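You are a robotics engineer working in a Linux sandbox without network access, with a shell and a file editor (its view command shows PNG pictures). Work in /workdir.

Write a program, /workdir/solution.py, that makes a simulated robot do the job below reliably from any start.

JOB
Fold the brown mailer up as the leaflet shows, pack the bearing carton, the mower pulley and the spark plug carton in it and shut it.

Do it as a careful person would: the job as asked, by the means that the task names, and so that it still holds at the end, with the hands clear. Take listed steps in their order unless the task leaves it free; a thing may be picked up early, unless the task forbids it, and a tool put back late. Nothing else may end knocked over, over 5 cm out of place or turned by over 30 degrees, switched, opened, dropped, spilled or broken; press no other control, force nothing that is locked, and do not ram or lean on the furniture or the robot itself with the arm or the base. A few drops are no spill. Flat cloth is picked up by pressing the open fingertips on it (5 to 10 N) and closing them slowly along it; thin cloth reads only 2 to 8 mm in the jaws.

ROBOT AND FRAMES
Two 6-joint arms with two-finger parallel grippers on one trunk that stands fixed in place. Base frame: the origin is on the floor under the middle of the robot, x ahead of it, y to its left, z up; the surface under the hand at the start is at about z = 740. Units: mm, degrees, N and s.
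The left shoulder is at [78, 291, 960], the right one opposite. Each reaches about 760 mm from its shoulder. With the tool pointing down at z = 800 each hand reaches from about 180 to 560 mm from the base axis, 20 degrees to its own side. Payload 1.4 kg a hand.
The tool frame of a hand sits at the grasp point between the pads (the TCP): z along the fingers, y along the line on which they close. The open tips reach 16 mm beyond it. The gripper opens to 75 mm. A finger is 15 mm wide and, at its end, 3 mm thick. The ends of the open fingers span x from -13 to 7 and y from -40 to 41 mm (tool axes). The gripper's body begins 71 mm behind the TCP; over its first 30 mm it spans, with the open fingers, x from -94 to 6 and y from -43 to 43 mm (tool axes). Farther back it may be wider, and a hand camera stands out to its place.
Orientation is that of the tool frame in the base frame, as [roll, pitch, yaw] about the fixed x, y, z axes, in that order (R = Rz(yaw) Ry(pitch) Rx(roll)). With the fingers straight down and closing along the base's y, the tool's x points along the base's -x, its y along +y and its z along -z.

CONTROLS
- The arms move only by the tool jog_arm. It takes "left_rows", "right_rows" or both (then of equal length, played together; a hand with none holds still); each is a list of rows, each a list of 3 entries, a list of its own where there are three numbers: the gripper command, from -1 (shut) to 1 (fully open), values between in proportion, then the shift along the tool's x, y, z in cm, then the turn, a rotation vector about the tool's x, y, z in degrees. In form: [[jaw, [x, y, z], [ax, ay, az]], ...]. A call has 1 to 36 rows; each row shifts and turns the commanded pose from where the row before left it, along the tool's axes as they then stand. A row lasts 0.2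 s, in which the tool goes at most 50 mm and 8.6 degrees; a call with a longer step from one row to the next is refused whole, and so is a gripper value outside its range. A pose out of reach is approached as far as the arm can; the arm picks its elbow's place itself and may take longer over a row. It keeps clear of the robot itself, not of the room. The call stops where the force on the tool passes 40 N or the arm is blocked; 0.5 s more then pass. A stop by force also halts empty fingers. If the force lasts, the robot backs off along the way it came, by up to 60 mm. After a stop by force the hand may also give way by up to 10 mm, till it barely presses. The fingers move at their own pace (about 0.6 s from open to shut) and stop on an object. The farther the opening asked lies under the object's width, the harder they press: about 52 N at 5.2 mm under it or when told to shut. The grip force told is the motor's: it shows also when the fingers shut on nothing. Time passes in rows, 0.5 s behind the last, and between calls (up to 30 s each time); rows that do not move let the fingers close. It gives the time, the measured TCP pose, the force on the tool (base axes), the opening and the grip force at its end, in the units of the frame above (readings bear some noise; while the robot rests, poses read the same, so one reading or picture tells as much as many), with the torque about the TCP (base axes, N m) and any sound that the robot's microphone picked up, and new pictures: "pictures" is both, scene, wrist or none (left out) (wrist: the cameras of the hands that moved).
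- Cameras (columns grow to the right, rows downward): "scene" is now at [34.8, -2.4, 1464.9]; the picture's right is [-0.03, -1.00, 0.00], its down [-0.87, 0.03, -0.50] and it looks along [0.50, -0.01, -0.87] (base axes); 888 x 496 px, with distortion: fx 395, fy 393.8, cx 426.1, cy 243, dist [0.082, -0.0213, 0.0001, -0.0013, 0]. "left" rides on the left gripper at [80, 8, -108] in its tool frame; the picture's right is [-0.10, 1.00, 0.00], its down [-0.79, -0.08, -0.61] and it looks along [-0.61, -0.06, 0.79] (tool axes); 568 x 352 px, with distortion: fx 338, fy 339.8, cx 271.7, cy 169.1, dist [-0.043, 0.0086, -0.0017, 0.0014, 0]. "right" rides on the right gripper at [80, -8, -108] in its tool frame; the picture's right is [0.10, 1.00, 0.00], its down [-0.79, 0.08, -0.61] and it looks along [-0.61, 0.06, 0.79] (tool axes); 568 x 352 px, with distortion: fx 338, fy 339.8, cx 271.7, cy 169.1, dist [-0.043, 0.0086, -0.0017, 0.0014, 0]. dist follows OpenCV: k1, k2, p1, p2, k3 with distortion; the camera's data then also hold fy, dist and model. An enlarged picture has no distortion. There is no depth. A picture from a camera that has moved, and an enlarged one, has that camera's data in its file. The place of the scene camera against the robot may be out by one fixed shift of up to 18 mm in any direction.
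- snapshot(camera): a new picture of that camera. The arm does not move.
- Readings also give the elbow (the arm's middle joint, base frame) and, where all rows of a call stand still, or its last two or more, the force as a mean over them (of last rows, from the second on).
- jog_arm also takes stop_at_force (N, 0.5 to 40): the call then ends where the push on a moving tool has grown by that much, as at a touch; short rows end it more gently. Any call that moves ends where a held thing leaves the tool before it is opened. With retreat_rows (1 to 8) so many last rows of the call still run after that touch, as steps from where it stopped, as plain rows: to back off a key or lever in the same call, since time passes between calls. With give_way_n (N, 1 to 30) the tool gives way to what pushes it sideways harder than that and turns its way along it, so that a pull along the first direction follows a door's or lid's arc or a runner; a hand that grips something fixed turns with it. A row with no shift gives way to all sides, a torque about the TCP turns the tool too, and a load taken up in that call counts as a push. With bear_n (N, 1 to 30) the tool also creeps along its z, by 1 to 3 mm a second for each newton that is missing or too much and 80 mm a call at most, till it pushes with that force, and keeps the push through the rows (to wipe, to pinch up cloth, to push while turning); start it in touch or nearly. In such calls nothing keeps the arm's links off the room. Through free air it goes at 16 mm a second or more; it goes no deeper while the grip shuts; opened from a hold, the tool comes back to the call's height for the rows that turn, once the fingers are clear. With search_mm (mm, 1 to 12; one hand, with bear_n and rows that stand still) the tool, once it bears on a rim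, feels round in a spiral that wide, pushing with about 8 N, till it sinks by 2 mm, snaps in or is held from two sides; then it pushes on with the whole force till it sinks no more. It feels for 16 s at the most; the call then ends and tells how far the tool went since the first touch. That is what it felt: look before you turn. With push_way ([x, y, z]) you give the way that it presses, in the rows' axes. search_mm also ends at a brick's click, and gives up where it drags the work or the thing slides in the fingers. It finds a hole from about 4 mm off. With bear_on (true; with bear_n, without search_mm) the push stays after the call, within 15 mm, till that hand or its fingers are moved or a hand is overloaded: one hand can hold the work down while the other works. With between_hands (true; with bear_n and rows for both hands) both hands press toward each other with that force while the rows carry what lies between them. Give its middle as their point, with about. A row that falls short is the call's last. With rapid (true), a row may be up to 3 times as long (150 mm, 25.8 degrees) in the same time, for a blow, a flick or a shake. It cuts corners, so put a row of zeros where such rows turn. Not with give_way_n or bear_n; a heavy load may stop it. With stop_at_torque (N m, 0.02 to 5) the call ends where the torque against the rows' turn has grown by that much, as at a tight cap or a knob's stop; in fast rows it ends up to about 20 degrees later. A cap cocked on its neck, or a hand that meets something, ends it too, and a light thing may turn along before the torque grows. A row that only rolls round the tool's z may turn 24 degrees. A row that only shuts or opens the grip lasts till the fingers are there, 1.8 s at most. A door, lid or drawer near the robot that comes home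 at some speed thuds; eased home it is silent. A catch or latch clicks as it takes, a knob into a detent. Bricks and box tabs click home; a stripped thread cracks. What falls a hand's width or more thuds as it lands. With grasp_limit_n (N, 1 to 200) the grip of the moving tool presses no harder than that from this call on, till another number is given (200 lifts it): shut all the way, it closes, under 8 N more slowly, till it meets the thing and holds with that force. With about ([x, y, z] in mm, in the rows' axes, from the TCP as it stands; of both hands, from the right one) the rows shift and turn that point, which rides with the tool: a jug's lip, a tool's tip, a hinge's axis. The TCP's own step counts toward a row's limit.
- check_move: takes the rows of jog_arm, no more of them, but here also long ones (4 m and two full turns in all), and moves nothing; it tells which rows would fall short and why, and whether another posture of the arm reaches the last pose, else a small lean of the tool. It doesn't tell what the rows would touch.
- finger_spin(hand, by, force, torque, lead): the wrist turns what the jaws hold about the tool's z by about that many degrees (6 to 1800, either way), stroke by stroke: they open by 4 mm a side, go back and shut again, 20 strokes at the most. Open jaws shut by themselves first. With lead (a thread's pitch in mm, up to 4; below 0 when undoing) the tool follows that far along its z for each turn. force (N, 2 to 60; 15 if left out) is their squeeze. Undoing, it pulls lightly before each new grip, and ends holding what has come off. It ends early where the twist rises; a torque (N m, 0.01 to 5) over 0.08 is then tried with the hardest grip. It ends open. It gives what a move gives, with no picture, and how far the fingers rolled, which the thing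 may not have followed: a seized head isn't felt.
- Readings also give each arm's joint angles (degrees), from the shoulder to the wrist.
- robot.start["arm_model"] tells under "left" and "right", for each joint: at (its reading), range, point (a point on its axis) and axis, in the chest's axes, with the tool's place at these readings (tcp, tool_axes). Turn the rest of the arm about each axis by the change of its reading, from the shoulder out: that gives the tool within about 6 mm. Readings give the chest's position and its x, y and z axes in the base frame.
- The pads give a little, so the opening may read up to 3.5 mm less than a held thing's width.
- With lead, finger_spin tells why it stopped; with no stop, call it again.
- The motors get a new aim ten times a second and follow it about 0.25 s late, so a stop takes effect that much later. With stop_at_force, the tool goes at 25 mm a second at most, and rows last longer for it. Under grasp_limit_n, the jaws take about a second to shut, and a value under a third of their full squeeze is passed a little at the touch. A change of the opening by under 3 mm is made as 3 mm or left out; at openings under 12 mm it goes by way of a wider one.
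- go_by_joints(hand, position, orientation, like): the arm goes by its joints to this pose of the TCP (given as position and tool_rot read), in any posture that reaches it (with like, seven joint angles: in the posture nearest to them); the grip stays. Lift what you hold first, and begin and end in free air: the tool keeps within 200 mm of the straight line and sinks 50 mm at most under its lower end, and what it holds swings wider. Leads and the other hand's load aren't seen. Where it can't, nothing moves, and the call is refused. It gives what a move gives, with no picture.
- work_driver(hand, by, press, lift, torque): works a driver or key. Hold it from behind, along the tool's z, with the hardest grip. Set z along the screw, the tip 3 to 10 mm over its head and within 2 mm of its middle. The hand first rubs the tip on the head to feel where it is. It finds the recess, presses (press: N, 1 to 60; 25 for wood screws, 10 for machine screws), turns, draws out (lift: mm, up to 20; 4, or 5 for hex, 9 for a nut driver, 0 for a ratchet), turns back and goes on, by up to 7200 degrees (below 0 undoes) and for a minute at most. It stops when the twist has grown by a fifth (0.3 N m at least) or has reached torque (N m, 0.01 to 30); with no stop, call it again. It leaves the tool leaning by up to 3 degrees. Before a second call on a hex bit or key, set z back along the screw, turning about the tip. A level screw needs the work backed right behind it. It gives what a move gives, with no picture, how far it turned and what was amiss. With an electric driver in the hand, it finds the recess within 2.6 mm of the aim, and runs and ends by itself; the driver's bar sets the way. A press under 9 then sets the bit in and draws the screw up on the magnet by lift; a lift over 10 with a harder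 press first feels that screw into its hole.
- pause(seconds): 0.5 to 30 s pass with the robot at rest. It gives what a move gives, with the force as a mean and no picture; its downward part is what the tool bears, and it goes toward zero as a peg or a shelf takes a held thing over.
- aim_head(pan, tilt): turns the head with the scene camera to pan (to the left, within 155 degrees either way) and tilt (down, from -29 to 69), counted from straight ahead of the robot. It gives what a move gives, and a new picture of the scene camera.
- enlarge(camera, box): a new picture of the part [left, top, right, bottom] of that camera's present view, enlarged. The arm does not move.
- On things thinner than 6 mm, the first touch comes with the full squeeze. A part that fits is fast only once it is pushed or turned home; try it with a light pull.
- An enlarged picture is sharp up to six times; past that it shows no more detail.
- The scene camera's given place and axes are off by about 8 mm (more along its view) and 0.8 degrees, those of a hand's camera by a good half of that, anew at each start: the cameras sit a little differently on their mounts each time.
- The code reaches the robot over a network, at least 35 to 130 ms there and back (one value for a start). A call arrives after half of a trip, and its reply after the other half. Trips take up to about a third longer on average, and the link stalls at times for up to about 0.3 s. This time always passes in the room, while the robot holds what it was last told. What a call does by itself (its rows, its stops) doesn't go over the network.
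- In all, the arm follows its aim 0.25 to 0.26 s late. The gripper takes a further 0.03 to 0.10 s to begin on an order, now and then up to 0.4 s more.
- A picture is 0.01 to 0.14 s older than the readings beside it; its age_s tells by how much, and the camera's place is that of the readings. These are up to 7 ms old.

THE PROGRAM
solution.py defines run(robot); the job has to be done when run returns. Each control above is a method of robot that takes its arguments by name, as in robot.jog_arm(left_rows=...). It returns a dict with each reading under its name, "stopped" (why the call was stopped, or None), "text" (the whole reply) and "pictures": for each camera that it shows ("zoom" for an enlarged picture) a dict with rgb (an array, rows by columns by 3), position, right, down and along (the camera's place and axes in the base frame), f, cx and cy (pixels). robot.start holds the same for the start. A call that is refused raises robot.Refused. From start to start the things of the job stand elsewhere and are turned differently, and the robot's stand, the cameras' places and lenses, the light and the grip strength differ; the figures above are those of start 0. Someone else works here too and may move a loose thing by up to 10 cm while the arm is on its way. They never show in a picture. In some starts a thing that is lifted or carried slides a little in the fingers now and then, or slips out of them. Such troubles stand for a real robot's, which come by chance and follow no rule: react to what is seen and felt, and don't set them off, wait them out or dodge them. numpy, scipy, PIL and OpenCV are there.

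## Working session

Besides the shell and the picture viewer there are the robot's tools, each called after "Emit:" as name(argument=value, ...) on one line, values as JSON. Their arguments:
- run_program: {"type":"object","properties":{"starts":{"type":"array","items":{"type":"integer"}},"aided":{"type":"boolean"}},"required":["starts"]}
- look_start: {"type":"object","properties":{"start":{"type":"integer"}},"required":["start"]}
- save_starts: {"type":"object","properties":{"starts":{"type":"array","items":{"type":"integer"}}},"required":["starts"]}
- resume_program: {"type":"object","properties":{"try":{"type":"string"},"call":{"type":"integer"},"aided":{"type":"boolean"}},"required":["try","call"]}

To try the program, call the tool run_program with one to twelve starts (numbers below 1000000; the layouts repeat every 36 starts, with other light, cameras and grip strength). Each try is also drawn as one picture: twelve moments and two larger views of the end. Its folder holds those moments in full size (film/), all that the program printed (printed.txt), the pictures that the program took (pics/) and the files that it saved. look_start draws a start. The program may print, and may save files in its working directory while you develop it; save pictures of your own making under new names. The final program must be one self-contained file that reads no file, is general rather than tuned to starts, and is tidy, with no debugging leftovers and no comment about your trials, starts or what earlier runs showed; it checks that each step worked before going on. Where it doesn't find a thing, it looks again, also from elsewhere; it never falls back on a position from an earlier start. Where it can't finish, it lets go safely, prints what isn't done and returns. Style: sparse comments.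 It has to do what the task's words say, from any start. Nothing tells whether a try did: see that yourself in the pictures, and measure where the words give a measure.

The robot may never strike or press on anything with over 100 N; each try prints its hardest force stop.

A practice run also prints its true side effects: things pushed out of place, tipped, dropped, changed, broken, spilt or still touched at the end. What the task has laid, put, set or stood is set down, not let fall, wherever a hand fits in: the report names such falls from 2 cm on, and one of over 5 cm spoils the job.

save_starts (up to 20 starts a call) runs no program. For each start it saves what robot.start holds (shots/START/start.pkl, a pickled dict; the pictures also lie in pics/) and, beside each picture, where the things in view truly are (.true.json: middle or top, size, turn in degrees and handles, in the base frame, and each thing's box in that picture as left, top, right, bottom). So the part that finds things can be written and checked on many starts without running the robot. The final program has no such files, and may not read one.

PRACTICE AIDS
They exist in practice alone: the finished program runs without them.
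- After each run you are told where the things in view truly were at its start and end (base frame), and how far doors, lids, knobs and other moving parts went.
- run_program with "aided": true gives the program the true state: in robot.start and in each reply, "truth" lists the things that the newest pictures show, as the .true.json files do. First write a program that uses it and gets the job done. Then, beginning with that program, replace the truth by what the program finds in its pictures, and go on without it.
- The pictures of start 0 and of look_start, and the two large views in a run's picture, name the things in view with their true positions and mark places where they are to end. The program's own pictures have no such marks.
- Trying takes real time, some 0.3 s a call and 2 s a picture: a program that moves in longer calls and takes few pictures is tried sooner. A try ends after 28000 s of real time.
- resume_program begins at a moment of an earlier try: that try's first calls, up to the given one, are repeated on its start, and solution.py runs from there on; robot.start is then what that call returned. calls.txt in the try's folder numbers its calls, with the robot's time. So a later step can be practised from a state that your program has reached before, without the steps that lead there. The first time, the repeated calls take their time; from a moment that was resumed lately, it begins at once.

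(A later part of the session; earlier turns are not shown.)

```bash
cd /workdir; wc -l src/*.py dev/*.py
```

```text
    22 src/all.py
    45 src/card.py
   344 src/core.py
    46 src/dbg.py
   852 src/job.py
     9 src/m1.py
     7 src/m2.py
    14 src/m3.py
    10 src/m4.py
     5 src/m5.py
    19 src/main.py
     1 src/r.py
   257 src/see.py
    66 dev/base.py
    14 dev/c1.py
    19 dev/c2.py
    15 dev/c3.py
    31 dev/c4.py
    16 dev/c5.py
    26 dev/c6.py
    58 dev/cl.py
    70 dev/clear.py
    12 dev/crop.py
    23 dev/e1.py
    38 dev/e10.py
    10 dev/e11.py
    52 dev/e12.py
    42 dev/e13.py
    35 dev/e14.py
    75 dev/e15.py
    25 dev/e2.py
    24 dev/e3.py
    21 dev/e4.py
    24 dev/e5.py
    27 dev/e6.py
    41 dev/e7.py
    31 dev/e8.py
     6 dev/e9.py
     7 dev/ed.py
    13 dev/i1.py
    20 dev/i2.py
     9 dev/i3.py
    21 dev/k1.py
    13 dev/k2.py
    18 dev/k3.py
    20 dev/k4.py
     6 dev/k5.py
    55 dev/kin.py
     6 dev/lg.py
    20 dev/lib.py
    12 dev/lidp.py
    26 dev/model.py
    13 dev/mont.py
    55 dev/ops.py
    14 dev/ov.py
     7 dev/ov2.py
     1 dev/r.py
     7 dev/res.py
     6 dev/res2.py
     7 dev/st.py
    14 dev/t1.py
    14 dev/t10.py
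     8 dev/t11.py
     7 dev/t12.py
     5 dev/t13.py
    12 dev/t2.py
    13 dev/t3.py
    10 dev/t4.py
     8 dev/t5.py
     9 dev/t6.py
    12 dev/t7.py
    17 dev/t8.py
    12 dev/t9.py
    37 dev/t_cm.py
    29 dev/t_cm2.py
    36 dev/t_rect.py
    11 dev/tab.py
    11 dev/tc.py
    16 dev/top.py
    22 dev/x.py
  3091 total
```

```bash
cd /workdir; cat src/core.py src/card.py
```

```text
"""Fold the roll-end mailer, pack three things in it and shut it."""
import re

import cv2
import numpy as np
from scipy.optimize import least_squares
from scipy.spatial.transform import Rotation

HANDS = ('left', 'right')
TABLE = 740.0
TIP = np.array([2.0, 0.0, 16.0])


class Failed(Exception):
    pass


# ---------------------------------------------------------------- geometry

def sind(a):
    return np.sin(np.radians(a))


def cosd(a):
    return np.cos(np.radians(a))


def wrap(a):
    return (a + 180) % 360 - 180


def norm(v):
    return float(np.linalg.norm(v))


def capped(v, limit):
    return v * min(1.0, limit / max(norm(v), 1e-9))


def rotv(v):
    return cv2.Rodrigues(np.radians(np.asarray(v, float)))[0]


def rvec(R):
    return np.degrees(Rotation.from_matrix(R).as_rotvec())


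def rx(a):
    return rotv([a, 0, 0])


def ry(a):
    return rotv([0, a, 0])


def rz(a):
    return rotv([0, 0, a])


def pose(p, R=np.eye(3)):
    T = np.eye(4)
    T[:3, :3], T[:3, 3] = R, p
    return T


def inv(T):
    return pose(-T[:3, :3].T @ T[:3, 3], T[:3, :3].T)


def apply(T, p):
    return np.asarray(p, float) @ T[:3, :3].T + T[:3, 3]


def about(p, R):
    return pose(p - R @ np.asarray(p, float), R)


def up(z):
    return pose([0, 0, z])


def back(d):
    return pose([0, 0, -d])


def nudge(x):
    return pose(x[:3], rotv(x[3:6]))


def lerp(A, B, t):
    return pose(A[:3, 3] + t * (B[:3, 3] - A[:3, 3]), A[:3, :3] @ rotv(t * rvec(A[:3, :3].T @ B[:3, :3])))


def gap(A, B):
    return norm(B[:3, 3] - A[:3, 3]), norm(rvec(A[:3, :3].T @ B[:3, :3]))


def on_table(x, y, yaw):
    return pose([x, y, TABLE], rz(yaw))


def yaw_of(T):
    return float(np.degrees(np.arctan2(T[1, 0], T[0, 0])))


def tool(tip, along, camera, offset=0.0):
    """Tool pose that has its fingertips (or a point beside them) at tip."""
    z = np.asarray(along, float) / norm(along)
    x = camera - z * (z @ camera)
    x /= norm(x)
    R = np.c_[x, np.cross(z, x), z]
    return pose(tip - R @ (TIP + [0, offset, 0]), R)


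def sided(hand, T):
    """Poses are written for the right hand and mirrored for the left."""
    return T if hand == 'right' else np.diag([-1.0, 1, 1, 1]) @ T @ np.diag([1.0, -1, 1, 1])


def other(hand):
    return 'left' if hand == 'right' else 'right'


# ---------------------------------------------------------------- arm model

LOW = np.array([-145, -85, 25, -85, 9, -114.0])
HIGH = np.array([170, 115, 172, 85, 171, 114.0])
STIFFNESS = np.radians([80, 80, 80, 10, 10, 10.0]) * 1000
FLANGE = np.array([[0, 0, 1], [0, 1, 0], [-1, 0, 0.0]])
FOREARM = np.hypot(245, 60)
HULL = np.array([[x, y, z] for z in (-70, -100) for x in (-94, 6) for y in (-45, 45)]
                + [[100, 0, -102], [100, 0, -134], [-90, 0, -166], [2, 0, -166]], float)


def forward(hand, q):
    s = 1 if hand == 'left' else -1
    R = rz(-s * q[0])
    p = np.array([60, 300 * s, 960.0]) + R @ [20, 0, 0]
    for turn, link in ((q[1], [0, 0, 264]), (q[2] - 90, [245, 0, 60]), (q[3], [74, 0, 0])):
        R = R @ ry(turn)
        p = p + R @ link
    R = R @ rz(s * (q[4] - 90)) @ rx(-s * q[5])
    return pose(p + R @ [166.3, 0, -44], R @ FLANGE)


def joints(hand, T):
    s = 1 if hand == 'left' else -1
    d = apply(T, [-44, 0, -166.3]) - [60, 300 * s, 960]
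    heading = np.degrees(np.arctan2(d[1], d[0]))
    N = rz(-heading) @ T[:3, :3] @ FLANGE.T
    yaw = np.degrees(np.arcsin(np.clip(N[1, 0], -1, 1)))
    pitch = (np.degrees(np.arctan2(-N[2, 0], N[0, 0])) + 120) % 360 - 120
    N = (ry(pitch) @ rz(yaw)).T @ N
    c = rz(-heading) @ d - [20, 0, 0] - ry(pitch) @ [74, 0, 0]
    bend = np.arccos(np.clip((c[0] ** 2 + c[2] ** 2 - 264 ** 2 - FOREARM ** 2) / (528 * FOREARM), -1, 1))
    q1 = np.degrees(np.arctan2(c[0], c[2]) - np.arctan2(FOREARM * np.sin(bend), 264 + FOREARM * np.cos(bend)))
    q2 = np.degrees(bend + np.arctan2(60, 245))
    return np.array([-s * heading, q1, q2, pitch - q1 - q2 + 90, 90 + s * yaw,
                     -s * np.degrees(np.arctan2(N[2, 1], N[1, 1]))])


def margin(hand, T):
    q = joints(hand, T)
    return float(min((q - LOW).min(), (HIGH - q).min()))


def ease(hand, T):
    """The least of what the joints have left, in degrees, and of the room to chest and table, in mm."""
    x, y, z = apply(T, HULL).T
    return min(margin(hand, T), np.max([x - 165, np.abs(y) - 440, z - 905], 0).min(), z.min() - TABLE - 12)


def sag(q):
    """Degrees by which the gears give under the arm's own weight."""
    wrist = 1.5 * cosd(q[1] + q[2] + q[3] - 90)
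    elbow = wrist + 4.9 * cosd(q[1] + q[2] - 104)
    return np.array([0, 0.07 * (elbow + 8.5 * sind(q[1])), 0.09 * elbow, 0.45 * wrist, 0, 0])


def nearest(hand, T, last=None, shift=0.0):
    """Joint angles that come nearest to T within the limits and without a leap from last."""
    q, low, high = joints(hand, T), LOW + shift, HIGH + shift
    if (q > low).all() and (q < high).all() and (last is None or np.abs(q - last).max() < 25):
        return q
    start = np.clip(q if last is None else last, low + 0.1, high - 0.1)

    def miss(q):
        U = forward(hand, q)
        return np.r_[apply(U - T, TIP), 0.8 * rvec(U[:3, :3].T @ T[:3, :3]), 0.15 * (q - start)]
    return least_squares(miss, start, bounds=(low, high), max_nfev=20).x


def loaded(hand, T, force, at=TIP):
    """The command under which the soft arm stands at T while it exerts force."""
    q = nearest(hand, T)
    U = forward(hand, q)
    lever = np.array([apply(forward(hand, q + d) - U, at) for d in np.eye(6) * 0.01]) * np.degrees(100)
    return forward(hand, q + lever @ force / STIFFNESS) @ inv(U) @ T


# ---------------------------------------------------------------- motion

class Arms:
    """Plays paths of (true pose, opening in mm), allowing for the joints' offsets and lag."""

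    def __init__(self, robot):
        self.robot, self.reply = robot, dict(robot.start)
        self.zero = {h: np.zeros(6) for h in HANDS}
        self.trim = {h: np.zeros(3) for h in HANDS}
        self.sent = {h: (self.angles(h), self.reading(h)) for h in HANDS}
        self.jaws = {h: self.width(h) for h in HANDS}
        self.clicks = 0

    def reading(self, hand):
        turn = Rotation.from_euler('xyz', self.reply[hand + '_tool_rot'], degrees=True)
        return pose(self.reply[hand + '_position'], turn.as_matrix())

    def angles(self, hand):
        return np.delete(self.reply[hand + '_joint angles'], 2)

    def width(self, hand):
        return self.reply[hand + '_grip_width']

    def true(self, hand, q):
        return q + self.zero[hand] + sag(q)

    def pose(self, hand):
        return forward(hand, self.true(hand, self.angles(hand)))

    def tip(self, hand):
        return apply(self.pose(hand), TIP)

    def wanted(self, hand):
        return self.true(hand, self.sent[hand][0])

    def aim(self, hand):
        return pose(-self.trim[hand]) @ forward(hand, self.wanted(hand))

    def call(self, name, **args):
        reply = getattr(self.robot, name)(**args)
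        self.reply.update(reply)
        self.clicks += sum(line.count('click') for line in reply['text'].split('\n') if line.startswith('heard'))
        return reply

    def wait(self, seconds):
        self.call('pause', seconds=seconds)

    def drive(self, steps, **options):
        """Runs steps of {hand: (joint command, opening)}. Returns False if it could not go all the way."""
        setbacks = 0
        while steps and setbacks < 6:
            batch, passed, last = [], [], {h: self.sent[h][0] for h in HANDS}
            for i, step in enumerate(steps):
                if len(batch) >= 36 or step.keys() != steps[0].keys():
                    break
                gaps = [gap(forward(h, last[h]), forward(h, q)) for h, (q, _) in step.items()]
                n = int(max(max(d / 44, a / 8) for d, a in gaps)) + 1
                for k in range(1, n + 1):
                    batch.append({h: (last[h] + (q - last[h]) * k / n, jaws) for h, (q, jaws) in step.items()})
                    passed.append(i + (k == n))
                last.update({h: q for h, (q, _) in step.items()})
            batch, sent = batch[:36], [dict(self.sent)]
            rows = {h + '_rows': [] for h in batch[0]}
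            for step in batch:
                sent.append({**sent[-1], **{h: (q, forward(h, q)) for h, (q, _) in step.items()}})
                for h, (_, self.jaws[h]) in step.items():
                    D = inv(sent[-2][h][1]) @ sent[-1][h][1]
                    rows[h + '_rows'].append([float(np.clip(self.jaws[h] / 37.5 - 1, -1, 1)),
                                              capped(D[:3, 3] / 10, 4.99).tolist(), capped(rvec(D[:3, :3]), 8.59).tolist()])
            reply = self.call('jog_arm', **rows, **options)
            done, self.sent = len(batch), sent[-1]
            short = re.search(r'can: rows? (\d+)', reply['text'])
            if reply['stopped']:
                held = {h: (self.sent[h][0], self.jaws[h]) for h in HANDS}
                self.sent = {h: (self.angles(h), self.reading(h)) for h in HANDS}
                row = re.search(r'row (\d+)', reply['stopped'])
                if 'left the tool' not in reply['stopped'] or not row:
                    return False
                steps, setbacks = steps[([0] + passed)[int(row[1]) - 1]:], setbacks + 1
                steps, done = [{**held, **steps[0]}] + steps[1:], 0
            elif short:
                done, setbacks = int(short[1]), setbacks + 1
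                self.sent = {h: sent[done - (h + ' hand out of reach' in reply['text'])][h] for h in HANDS}
                done = min(done + 2, len(batch))
            steps = steps[([0] + passed)[done]:]
        return not steps

    def play(self, paths, **options):
        count, steps, last = max(map(len, paths.values())), [], {h: self.wanted(h) for h in paths}
        for i in range(count):
            steps.append({})
            for h, path in paths.items():
                T, jaws = path[min(i, len(path) - 1)]
                q = last[h] = nearest(h, pose(self.trim[h]) @ T, last[h], self.zero[h])
                steps[-1][h] = q - self.zero[h] - sag(q - self.zero[h]), jaws
        return self.drive(steps, **options)

    def line(self, hand, goals, jaws=None, mm=35, deg=7):
        A, path = self.aim(hand), []
        for B in goals if isinstance(goals, list) else [goals]:
            d, a = gap(A, B)
            n = int(max(d / mm, a / deg)) + 1
            path += [(lerp(A, B, (i + 1) / n), self.jaws[hand] if jaws is None else jaws) for i in range(n)]
            A = B
        return path

    def move(self, goals, jaws=None, mm=35, deg=7, **options):
        return self.play({h: self.line(h, T, jaws, mm, deg) for h, T in goals.items()}, **options)

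    def travel(self, goals, jaws=None, settle=True, **options):
        """Through free air: the tips go straight, the wrist turns the way that its joints allow."""
        paths = {}
        for h, stops in goals.items():
            A, qa, paths[h] = self.aim(h), self.wanted(h), []
            self.trim[h] = np.zeros(3)
            for B in stops if isinstance(stops, list) else [stops]:
                qb = nearest(h, B, None, self.zero[h])
                B = forward(h, qb)
                n = int(max(gap(A, B)[0] / 38, norm((qb - qa)[3:]) / 7.5)) + 1
                for t in np.linspace(0, 1, n + 1)[1:]:
                    R = forward(h, qa + t * (qb - qa))[:3, :3]
                    tip = apply(A + t * (B - A), TIP)
                    paths[h].append((pose(tip - R @ TIP, R), self.jaws[h] if jaws is None else jaws))
                A, qa = B, qb
        done = self.play(paths, **options)
        if done and settle:
            self.settle(goals)
        return done

    def settle(self, hands):
        """Takes out the lag of hands that rest in free air; later paths keep the correction."""
        for _ in range(2):
            paths = {}
            for h in hands:
                T = self.aim(h)
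                lag = apply(T, TIP) - self.tip(h)
                if norm(lag) > 1.5:
                    self.trim[h] = capped(self.trim[h] + 0.8 * lag, 14)
                    paths[h] = [(T, self.jaws[h])]
            if paths:
                self.play(paths)

    def grip(self, hands, jaws=0.0, rows=3, **options):
        return self.drive([{h: (self.sent[h][0], jaws) for h in hands}] * rows, **options)


# ---------------------------------------------------------------- the mailer
# Its frame: u to the right, v towards the lid, w up, from the middle of its floor.

def both_sides(half):
    return half + [(-u, v) for u, v in half[::-1]]


def panels():
    """name: (parent, point on the crease, axis of the crease, outline on the flat blank)"""
    ear = [(105, 70), (163, 70), (167.3, 74.4), (167.3, 115.5), (142, 129.3), (105, 132)]
    wing = [(97, 136.3), (106.5, 137.6), (115, 141.6), (124.6, 148.9), (136.8, 162.4), (147, 177.2),
            (154.6, 191.4), (154.6, 235.5), (97, 256)]
    inner = [(182.1, -64), (247.3, -60.7), (247.3, -50), (250.5, -47), (250.5, -23), (247.3, -20.5),
             (247.3, 20.5), (250.5, 23), (250.5, 47), (247.3, 50), (247.3, 60.7), (182.1, 64)]
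    out = {
        'floor': (None, None, None, both_sides([(108.2, -66.5), (108.2, 66.5)])),
        'front': ('floor', (0, -66.5), (-1, 0),
                  both_sides([(3, -122.5), (8, -126), (11, -133.2), (105, -133.2), (105, -66.5)])),
        'back': ('floor', (0, 66.5), (1, 0), both_sides([(105, 66.5), (105, 133.2)])),
        'lid': ('back', (0, 133.2), (1, 0), both_sides([(97, 133.2), (97, 263)])),
        'tuck': ('lid', (0, 263), (1, 0),
                 both_sides([(92.3, 263), (92.3, 301), (90.5, 310), (86, 316.5), (79, 321), (70, 322.7)]))}
    for hand, s in zip(HANDS, (-1, 1)):
        for name, parent, crease, outline in (
                ('front ear', 'front', 105, [(u, -v) for u, v in ear]),
                ('back ear', 'back', 105, ear),
                ('wing', 'lid', 97, wing),
                ('outer', 'floor', 108.2, [(108.2, -67.5), (175.3, -67.5), (175.3, 67.5), (108.2, 67.5)]),
                ('top', hand + ' outer', 175.3, [(175.3, -64.3), (182.1, -64), (182.1, 64), (175.3, 64.3)]),
                ('inner', hand + ' top', 182.1, inner)):
            out[f'{hand} {name}'] = (parent, (s * crease, 0), (0, -s), [(s * u, v) for u, v in outline])
    return out


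PANELS = panels()


def place(name, folds):
    """Takes points of a panel from the flat blank to the folded mailer."""
    parent, point, axis, _ = PANELS[name]
    if parent is None:
        return np.eye(4)
    return place(parent, folds) @ about([*point, 1.5], rotv(np.array([*axis, 0]) * folds.get(name, 0)))
```

```bash
cd /workdir; cat src/see.py
```

```text
# ---------------------------------------------------------------- sight

CELL = 4.0
GRID = np.stack(np.meshgrid(np.arange(0, 1000, CELL), np.arange(-800, 800, CELL), indexing='ij'), -1)


def ramp(x, low, high):
    return np.clip((x - low) / (high - low), 0, 1)


def sample(image, pixels):
    flat = pixels.reshape(-1, 2).astype(np.float32)
    flat = np.r_[flat, np.zeros((256 - len(flat) % 256, 2), np.float32)].reshape(-1, 256, 2)
    return cv2.remap(image, flat, None, cv2.INTER_LINEAR).ravel()[:pixels.size // 2].reshape(pixels.shape[:-1])


class View:
    """A picture without distortion, its camera, and what each pixel looks like."""

    def __init__(self, picture):
        axes = np.c_[picture['right'], picture['down'], picture['along']]
        self.pose = pose(picture['position'], Rotation.from_matrix(axes).as_matrix())
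        self.focus = np.array([picture['f'], picture.get('fy', picture['f'])])
        self.centre = np.array([picture['cx'], picture['cy']])
        K = np.diag([*self.focus, 1.0])
        K[:2, 2] = self.centre
        self.rgb = cv2.undistort(picture['rgb'], K, np.array(picture.get('dist', np.zeros(5)), float))
        r, g, b = cv2.split(np.log(cv2.GaussianBlur(self.rgb.astype(np.float32), (0, 0), 0.7) + 8))
        # Colours are told by how they differ from the green table's, whatever the light.
        green = (r - g < 0.02) & (g - b > 0.05) & (g > 3.9)
        usual = [np.median(c[green]) for c in (r - g, g - b, g)] if green.sum() > 2000 else [-0.07, 0.19, 4.8]
        red, yellow, light = self.red, self.yellow, self.light = r - g - usual[0], g - b - usual[1], g - usual[2]
        self.golden = ramp(yellow - red, 0.25, 0.4) * ramp(light, -1.2, -0.8)
        self.blue = ramp(yellow, -0.3, -0.45)
        self.pale = np.maximum(ramp(yellow - 0.3 * red, -0.08, -0.14) * ramp(light, -0.8, -0.4),
                               ramp(light, 0.4, 0.55) * ramp(yellow, 0.0, -0.05))
        self.table = ramp(red, 0.2, 0.06) * ramp(yellow, -0.2, -0.1) * ramp(light, -1.7, -1.3) * (1 - self.golden)
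        self.card = (ramp(red, 0.06, 0.2) * ramp(yellow - np.maximum(0, 0.6 * red - 0.15), -0.04, 0.05)
                     * ramp(yellow - red, 0.35, 0.25) * ramp(light, -1.4, -1.0))
        self.behind = np.maximum(self.table, ramp(light, 0.2, 0.35) * ramp(yellow, 0.06, 0.0))

    def showing(self, name):
        """How much each pixel looks like the named thing, and like what lies round it."""
        near_blue = cv2.dilate(cv2.blur(self.blue, (3, 3)), np.ones((int(self.focus[0] / 20),) * 2))
        own = {SPARK: self.golden, BEARING: np.maximum(self.blue, self.pale * near_blue),
               PULLEY: self.pale * (1 - near_blue)}[name]
        return own, np.maximum(self.table, self.card) * (1 - own)

    def project(self, points, camera=None):
        p = apply(inv(self.pose if camera is None else camera), points)
        return p[..., :2] / np.maximum(p[..., 2:], 15) * self.focus + self.centre

    def from_above(self, image):
        return sample(image, self.project(np.dstack([GRID, np.full(GRID.shape[:2], TABLE)])))

    def cast(self, points):
        """Where points seem to lie on the table, in cells of the grid."""
        eye = self.pose[:3, 3]
        return ((eye + (points - eye) * (TABLE - eye[2]) / (points[:, 2:] - eye[2]))[:, :2] - GRID[0, 0])[:, ::-1] / CELL


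def dotted(outline, step=5.0):
    corners = np.array(outline, float)
    return np.concatenate([np.linspace(a, b, int(norm(b - a) / step) + 2)[:-1]
                           for a, b in zip(corners, np.roll(corners, -1, 0))])


def slab(outline, heights, step=5.0):
    dots = dotted(outline, step)
    return np.array([np.c_[dots, np.full(len(dots), w)] for w in heights])


RIMS = {name: slab(panel[3], (0.0, 3.0)) for name, panel in PANELS.items()}
CUTS = np.cumsum([len(ring) for rings in RIMS.values() for ring in rings])[:-1]
CUT_EDGES = {'front': [(-95, -133.2), (95, -133.2)], 'tuck': [(-70, 322.7), (70, 322.7)],
             'front ear': [(112, -131.5), (142, -129.3), (167.3, -115.5)],
             'back ear': [(112, 131.5), (142, 129.3), (167.3, 115.5)], 'wing': [(102, 254.2), (154.6, 235.5)]}


def prism(outline, height):
    rings = slab(outline, np.linspace(0, height, 5), 2.5)
    return rings.reshape(-1, 3), np.arange(1, 5) * rings.shape[1]


def oblong(a, b):
    return [(-a, -b), (a, -b), (a, b), (-a, b)]


SPARK, BEARING, PULLEY = 'spark plug carton', 'bearing carton', 'mower pulley'
SHAPES = {SPARK: prism(oblong(42, 15), 18), BEARING: prism(oblong(27, 27), 16),
          PULLEY: prism([(27 * cosd(a), 27 * sind(a)) for a in range(0, 360, 15)], 16)}
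ALIKE = {SPARK: 180, BEARING: 90, PULLEY: 10}


def rims(folds):
    """Dots round both faces of all panels, in the mailer's frame."""
    return np.concatenate([apply(place(name, folds), rings).reshape(-1, 3) for name, rings in RIMS.items()])


def shadow(dots, cuts, shape):
    mask = np.zeros(shape, np.uint8)
    for ring in np.split(np.int32(np.clip(dots, -5000, 5000) * 8), cuts):
        cv2.fillPoly(mask, [ring], 1, shift=3)
    return mask


def stencil(dots, cuts, band):
    """+1 inside the outline and -1 in a band round it, and the cell of its corner."""
    corner = np.floor(dots.min(0)) - band - 1
    mask = shadow(dots - corner, cuts, tuple(np.int32(dots.max(0) - corner)[::-1] + band + 2))
    wide = cv2.dilate(mask, cv2.getStructuringElement(cv2.MORPH_ELLIPSE, (2 * band + 1,) * 2))
    return np.float32(2.0 * mask - wide), corner


def search(view, above, dots, cuts, start, turns, reach, band=5):
    """The pose near start at which the outline of dots covers most of a map, and how well (up to 1)."""
    best = start, -1.0
    for turn in turns:
        T = start @ pose([0, 0, 0], rz(turn))
        kernel, corner = stencil(view.cast(apply(T, dots)), cuts, band)
        score = cv2.filter2D(above, -1, kernel, anchor=(0, 0), borderType=cv2.BORDER_CONSTANT) / np.abs(kernel).sum()
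        shift = GRID - GRID[0, 0] - corner[::-1] * CELL
        score[(np.abs(shift) > reach).any(-1)] = -1
        cell = np.unravel_index(score.argmax(), score.shape)
        if score[cell] > best[1]:
            best = pose([*shift[cell], 0]) @ T, float(score[cell])
    return best


def match(inner, outer, dots, cuts, reach):
    """Pairs dots on the drawn outline with edges from inner to outer: (which, normals, places, dots in sight)."""
    mask = np.float32(shadow(dots, cuts, inner.shape))
    way = np.concatenate([np.roll(ring, -1, 0) - np.roll(ring, 1, 0) for ring in np.split(dots, cuts)])
    normal = way[:, ::-1] * [1, -1] / (np.linalg.norm(way, axis=1, keepdims=True) + 1e-6)
    side = sample(mask, dots - 1.6 * normal) - sample(mask, dots + 1.6 * normal)
    normal *= np.sign(side)[:, None]
    framed = (dots > 4).all(1) & (dots < np.array(mask.shape[::-1]) - 5).all(1)
    index = np.flatnonzero((np.abs(side) > 0.75) & framed & (sample(mask, dots + 5 * normal) < 0.1))
    steps = np.arange(-reach - 5, reach + 5.1, 0.5)
    line = dots[index, None] + steps[:, None] * normal[index, None]
    a, b = sample(inner, line).cumsum(1), sample(outer, line).cumsum(1)
    score = (a[:, 10:-10] - a[:, :-20] + b[:, 20:] - b[:, 10:-10]) / 20
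    best = np.argmax(score - 0.15 * np.abs(steps[10:-10]) / reach, 1)
    good = (score[np.arange(len(index)), best] > 0.68) & (best > 0) & (best < score.shape[1] - 1)
    places = (dots[index] * normal[index]).sum(1) + steps[10 + best] + 0.25
    in_sight = (a + b)[:, -1] > 0.6 * len(steps)
    return index[good], normal[index][good], places[good], (good | in_sight).sum()


def align(images, draw, cuts, spread, reaches=(24, 16, 10, 6, 4, 3)):
    """The x for which draw(x), dots for each (inner, outer) image, lies on the edges, and the share that does."""
    spread = np.asarray(spread, float)
    x = np.zeros(len(spread))
    for reach in reaches:
        pairs = [match(*image, dots, cuts, reach) for image, dots in zip(images, draw(x))]

        def miss(x):
            return np.concatenate([(dots[i] * n).sum(1) - p for dots, (i, n, p, _) in zip(draw(x), pairs)])
        first = miss(x)
        J = np.array([(miss(x + d) - first) / 0.1 for d in np.eye(len(x)) * 0.1]).T
        step = np.zeros(len(x))
        for soft in reach / np.array([1, 2, 3, 3, 3]):
            weight = 0.1 / (1 + ((first + J @ step) / soft) ** 2) ** 2 / max(soft / 2, 1)
            step = -np.linalg.solve(J.T * weight @ J + np.diag(spread ** -2), J.T * weight @ first + x / spread ** 2)
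        x = x + step
    return x, (np.abs(miss(x)) < 2).sum() / max(len(draw(x)[0]) / 20, sum(p[3] for p in pairs))


def unfold(view, M, folds, creases):
    """Tries each crease through its range for the outline that covers most card and least else."""
    image = cv2.blur(view.card - view.behind, (3, 3))[1::3, 1::3]

    def cover(angles):
        return (image * shadow(view.project(apply(M, rims(angles))) / 3, CUTS, image.shape)).sum()
    for name in creases:
        options = [{**folds, name: a} for a in range(-20, 150, 8)]
        best = max(options, key=cover)
        folds = best if cover(best) > 1.01 * cover(folds) else folds
    return folds


def fluted(view, M, folds, name, angles):
    """The angle at which a panel's cut edge lies best on the dashes of the flutes, and how clear they are."""
    corners = np.array(CUT_EDGES[name.split(' ', 1)[-1] if name.startswith(HANDS) else name], float)
    line = np.concatenate([np.linspace(a, b, int(norm(b - a))) for a, b in zip(corners, corners[1:])])
    line = np.c_[line * [-1 if name.startswith('left') else 1, 1], np.full(len(line), 1.5)]
    pixels = view.project(np.array([apply(M @ place(name, {**folds, name: a}), line) for a in angles]))
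    light, card = sample(view.light, pixels), sample(cv2.blur(view.card, (5, 5)), pixels) > 0.25
    dashes = np.minimum(np.abs(light[:, 3:] - light[:, :-3]), 0.5) * card[:, 3:] * card[:, :-3]
    score = cv2.GaussianBlur(dashes.mean(1)[:, None], (1, 0), 0, sigmaY=1.5)
    return float(angles[score.argmax()]), float(score.max())


def spot(view, name, near=None, reach=130):
    """The likeliest pose of a thing, anywhere or near a pose, and how well it fits."""
    own, around = map(view.from_above, view.showing(name))
    if name == PULLEY:
        # The leaflet and the robot are as pale as the pulley, but much larger.
        disc = cv2.getStructuringElement(cv2.MORPH_ELLIPSE, (25, 25))
        own *= 1 - cv2.morphologyEx(np.uint8(view.from_above(view.table) - own < 0.5), cv2.MORPH_OPEN, disc)
    start, reach = (on_table(440, 0, 0), [330, 600]) if near is None else (near, reach)
    return search(view, own - around, *SHAPES[name], start, range(0, ALIKE[name], 10), reach, 3)


def trace(view, name, T):
    """A thing's pose, made to fit its edges, and the share of them that do."""
    dots, cuts = SHAPES[name]

    def moved(x):
        return T @ pose([*x[:2], 0], rz(x[2]))
    x, share = align([view.showing(name)], lambda x: [view.project(apply(moved(x), dots))], cuts,
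                     [10, 10, 10], np.array([8, 6, 4, 3]) * max(1, view.focus[0] / 900))
    return moved(x), share


def fingertips(views):
    """Pixels of the two open fingertips, which stay dark in all of a hand's pictures."""
    _, labels, stats, _ = cv2.connectedComponentsWithStats(np.uint8(np.max([v.rgb.max(2) for v in views], 0) < 100))
    dark, middle, tips = (stats[:, 4] > 3000)[labels] & (labels > 0), int(views[0].centre[0]), []
    for left in (middle - 135, middle + 30):
        rows, columns = np.nonzero(dark[70:, left:left + 105])
        if not len(rows):
            raise Failed('the hand cameras do not show the fingers')
        top = rows < rows.min() + 3
        tips.append([left + columns[top].mean(), 68.5 + rows[top].mean()])
    return np.array(tips)


def calibrate(scene, shots, M):
    """Fits the flat blank's pose, the scene camera, and each hand's camera and joint offsets to all pictures.

    shots[hand] lists (view, joint readings, tool reading).
    """
    ends, flat, mounts = np.array([[3.3, -39.3, 16], [3.3, 39.3, 16]]), rims({}), {}
    for h in HANDS:
        views = [s[0] for s in shots[h]]
        nominal = inv(shots[h][0][2]) @ views[0].pose
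        nominal[:3, 3] = np.mean([(inv(T) @ v.pose)[:3, 3] for v, _, T in shots[h]], 0)
        tips = fingertips(views)
        fit = least_squares(lambda x: (views[0].project(ends, nominal @ pose(x)) - tips).ravel(), np.zeros(3))
        mounts[h] = nominal @ pose(fit.x)

    def unpack(x):
        hands = {h: (y[:6], pose(y[6:9]) @ about(TIP, rotv(y[9:])) @ mounts[h]) for h, y in zip(HANDS, x[9:].reshape(2, 12))}
        return M @ pose([*x[:2], 0], rz(x[2])), nudge(x[3:9]), hands

    def draw(x):
        blank, fix, hands = unpack(x)
        dots = apply(blank, flat)
        return [scene.project(dots, scene.pose @ fix)] + [
            v.project(dots, forward(h, q + hands[h][0] + sag(q)) @ hands[h][1]) for h in HANDS for v, q, _ in shots[h]]
    views = [scene] + [s[0] for h in HANDS for s in shots[h]]
    spread = [30, 30, 3, 12, 12, 16, 0.8, 0.8, 0.8] + 2 * [1, 1, 1.2, 3, 3, 4, 0.4, 0.4, 0.4, 0.5, 0.5, 0.5]
    x, share = align([(v.card, v.behind) for v in views], draw, CUTS, spread, (50, 40, 30, 20, 12, 8, 5, 4))
    return *unpack(x), share
```

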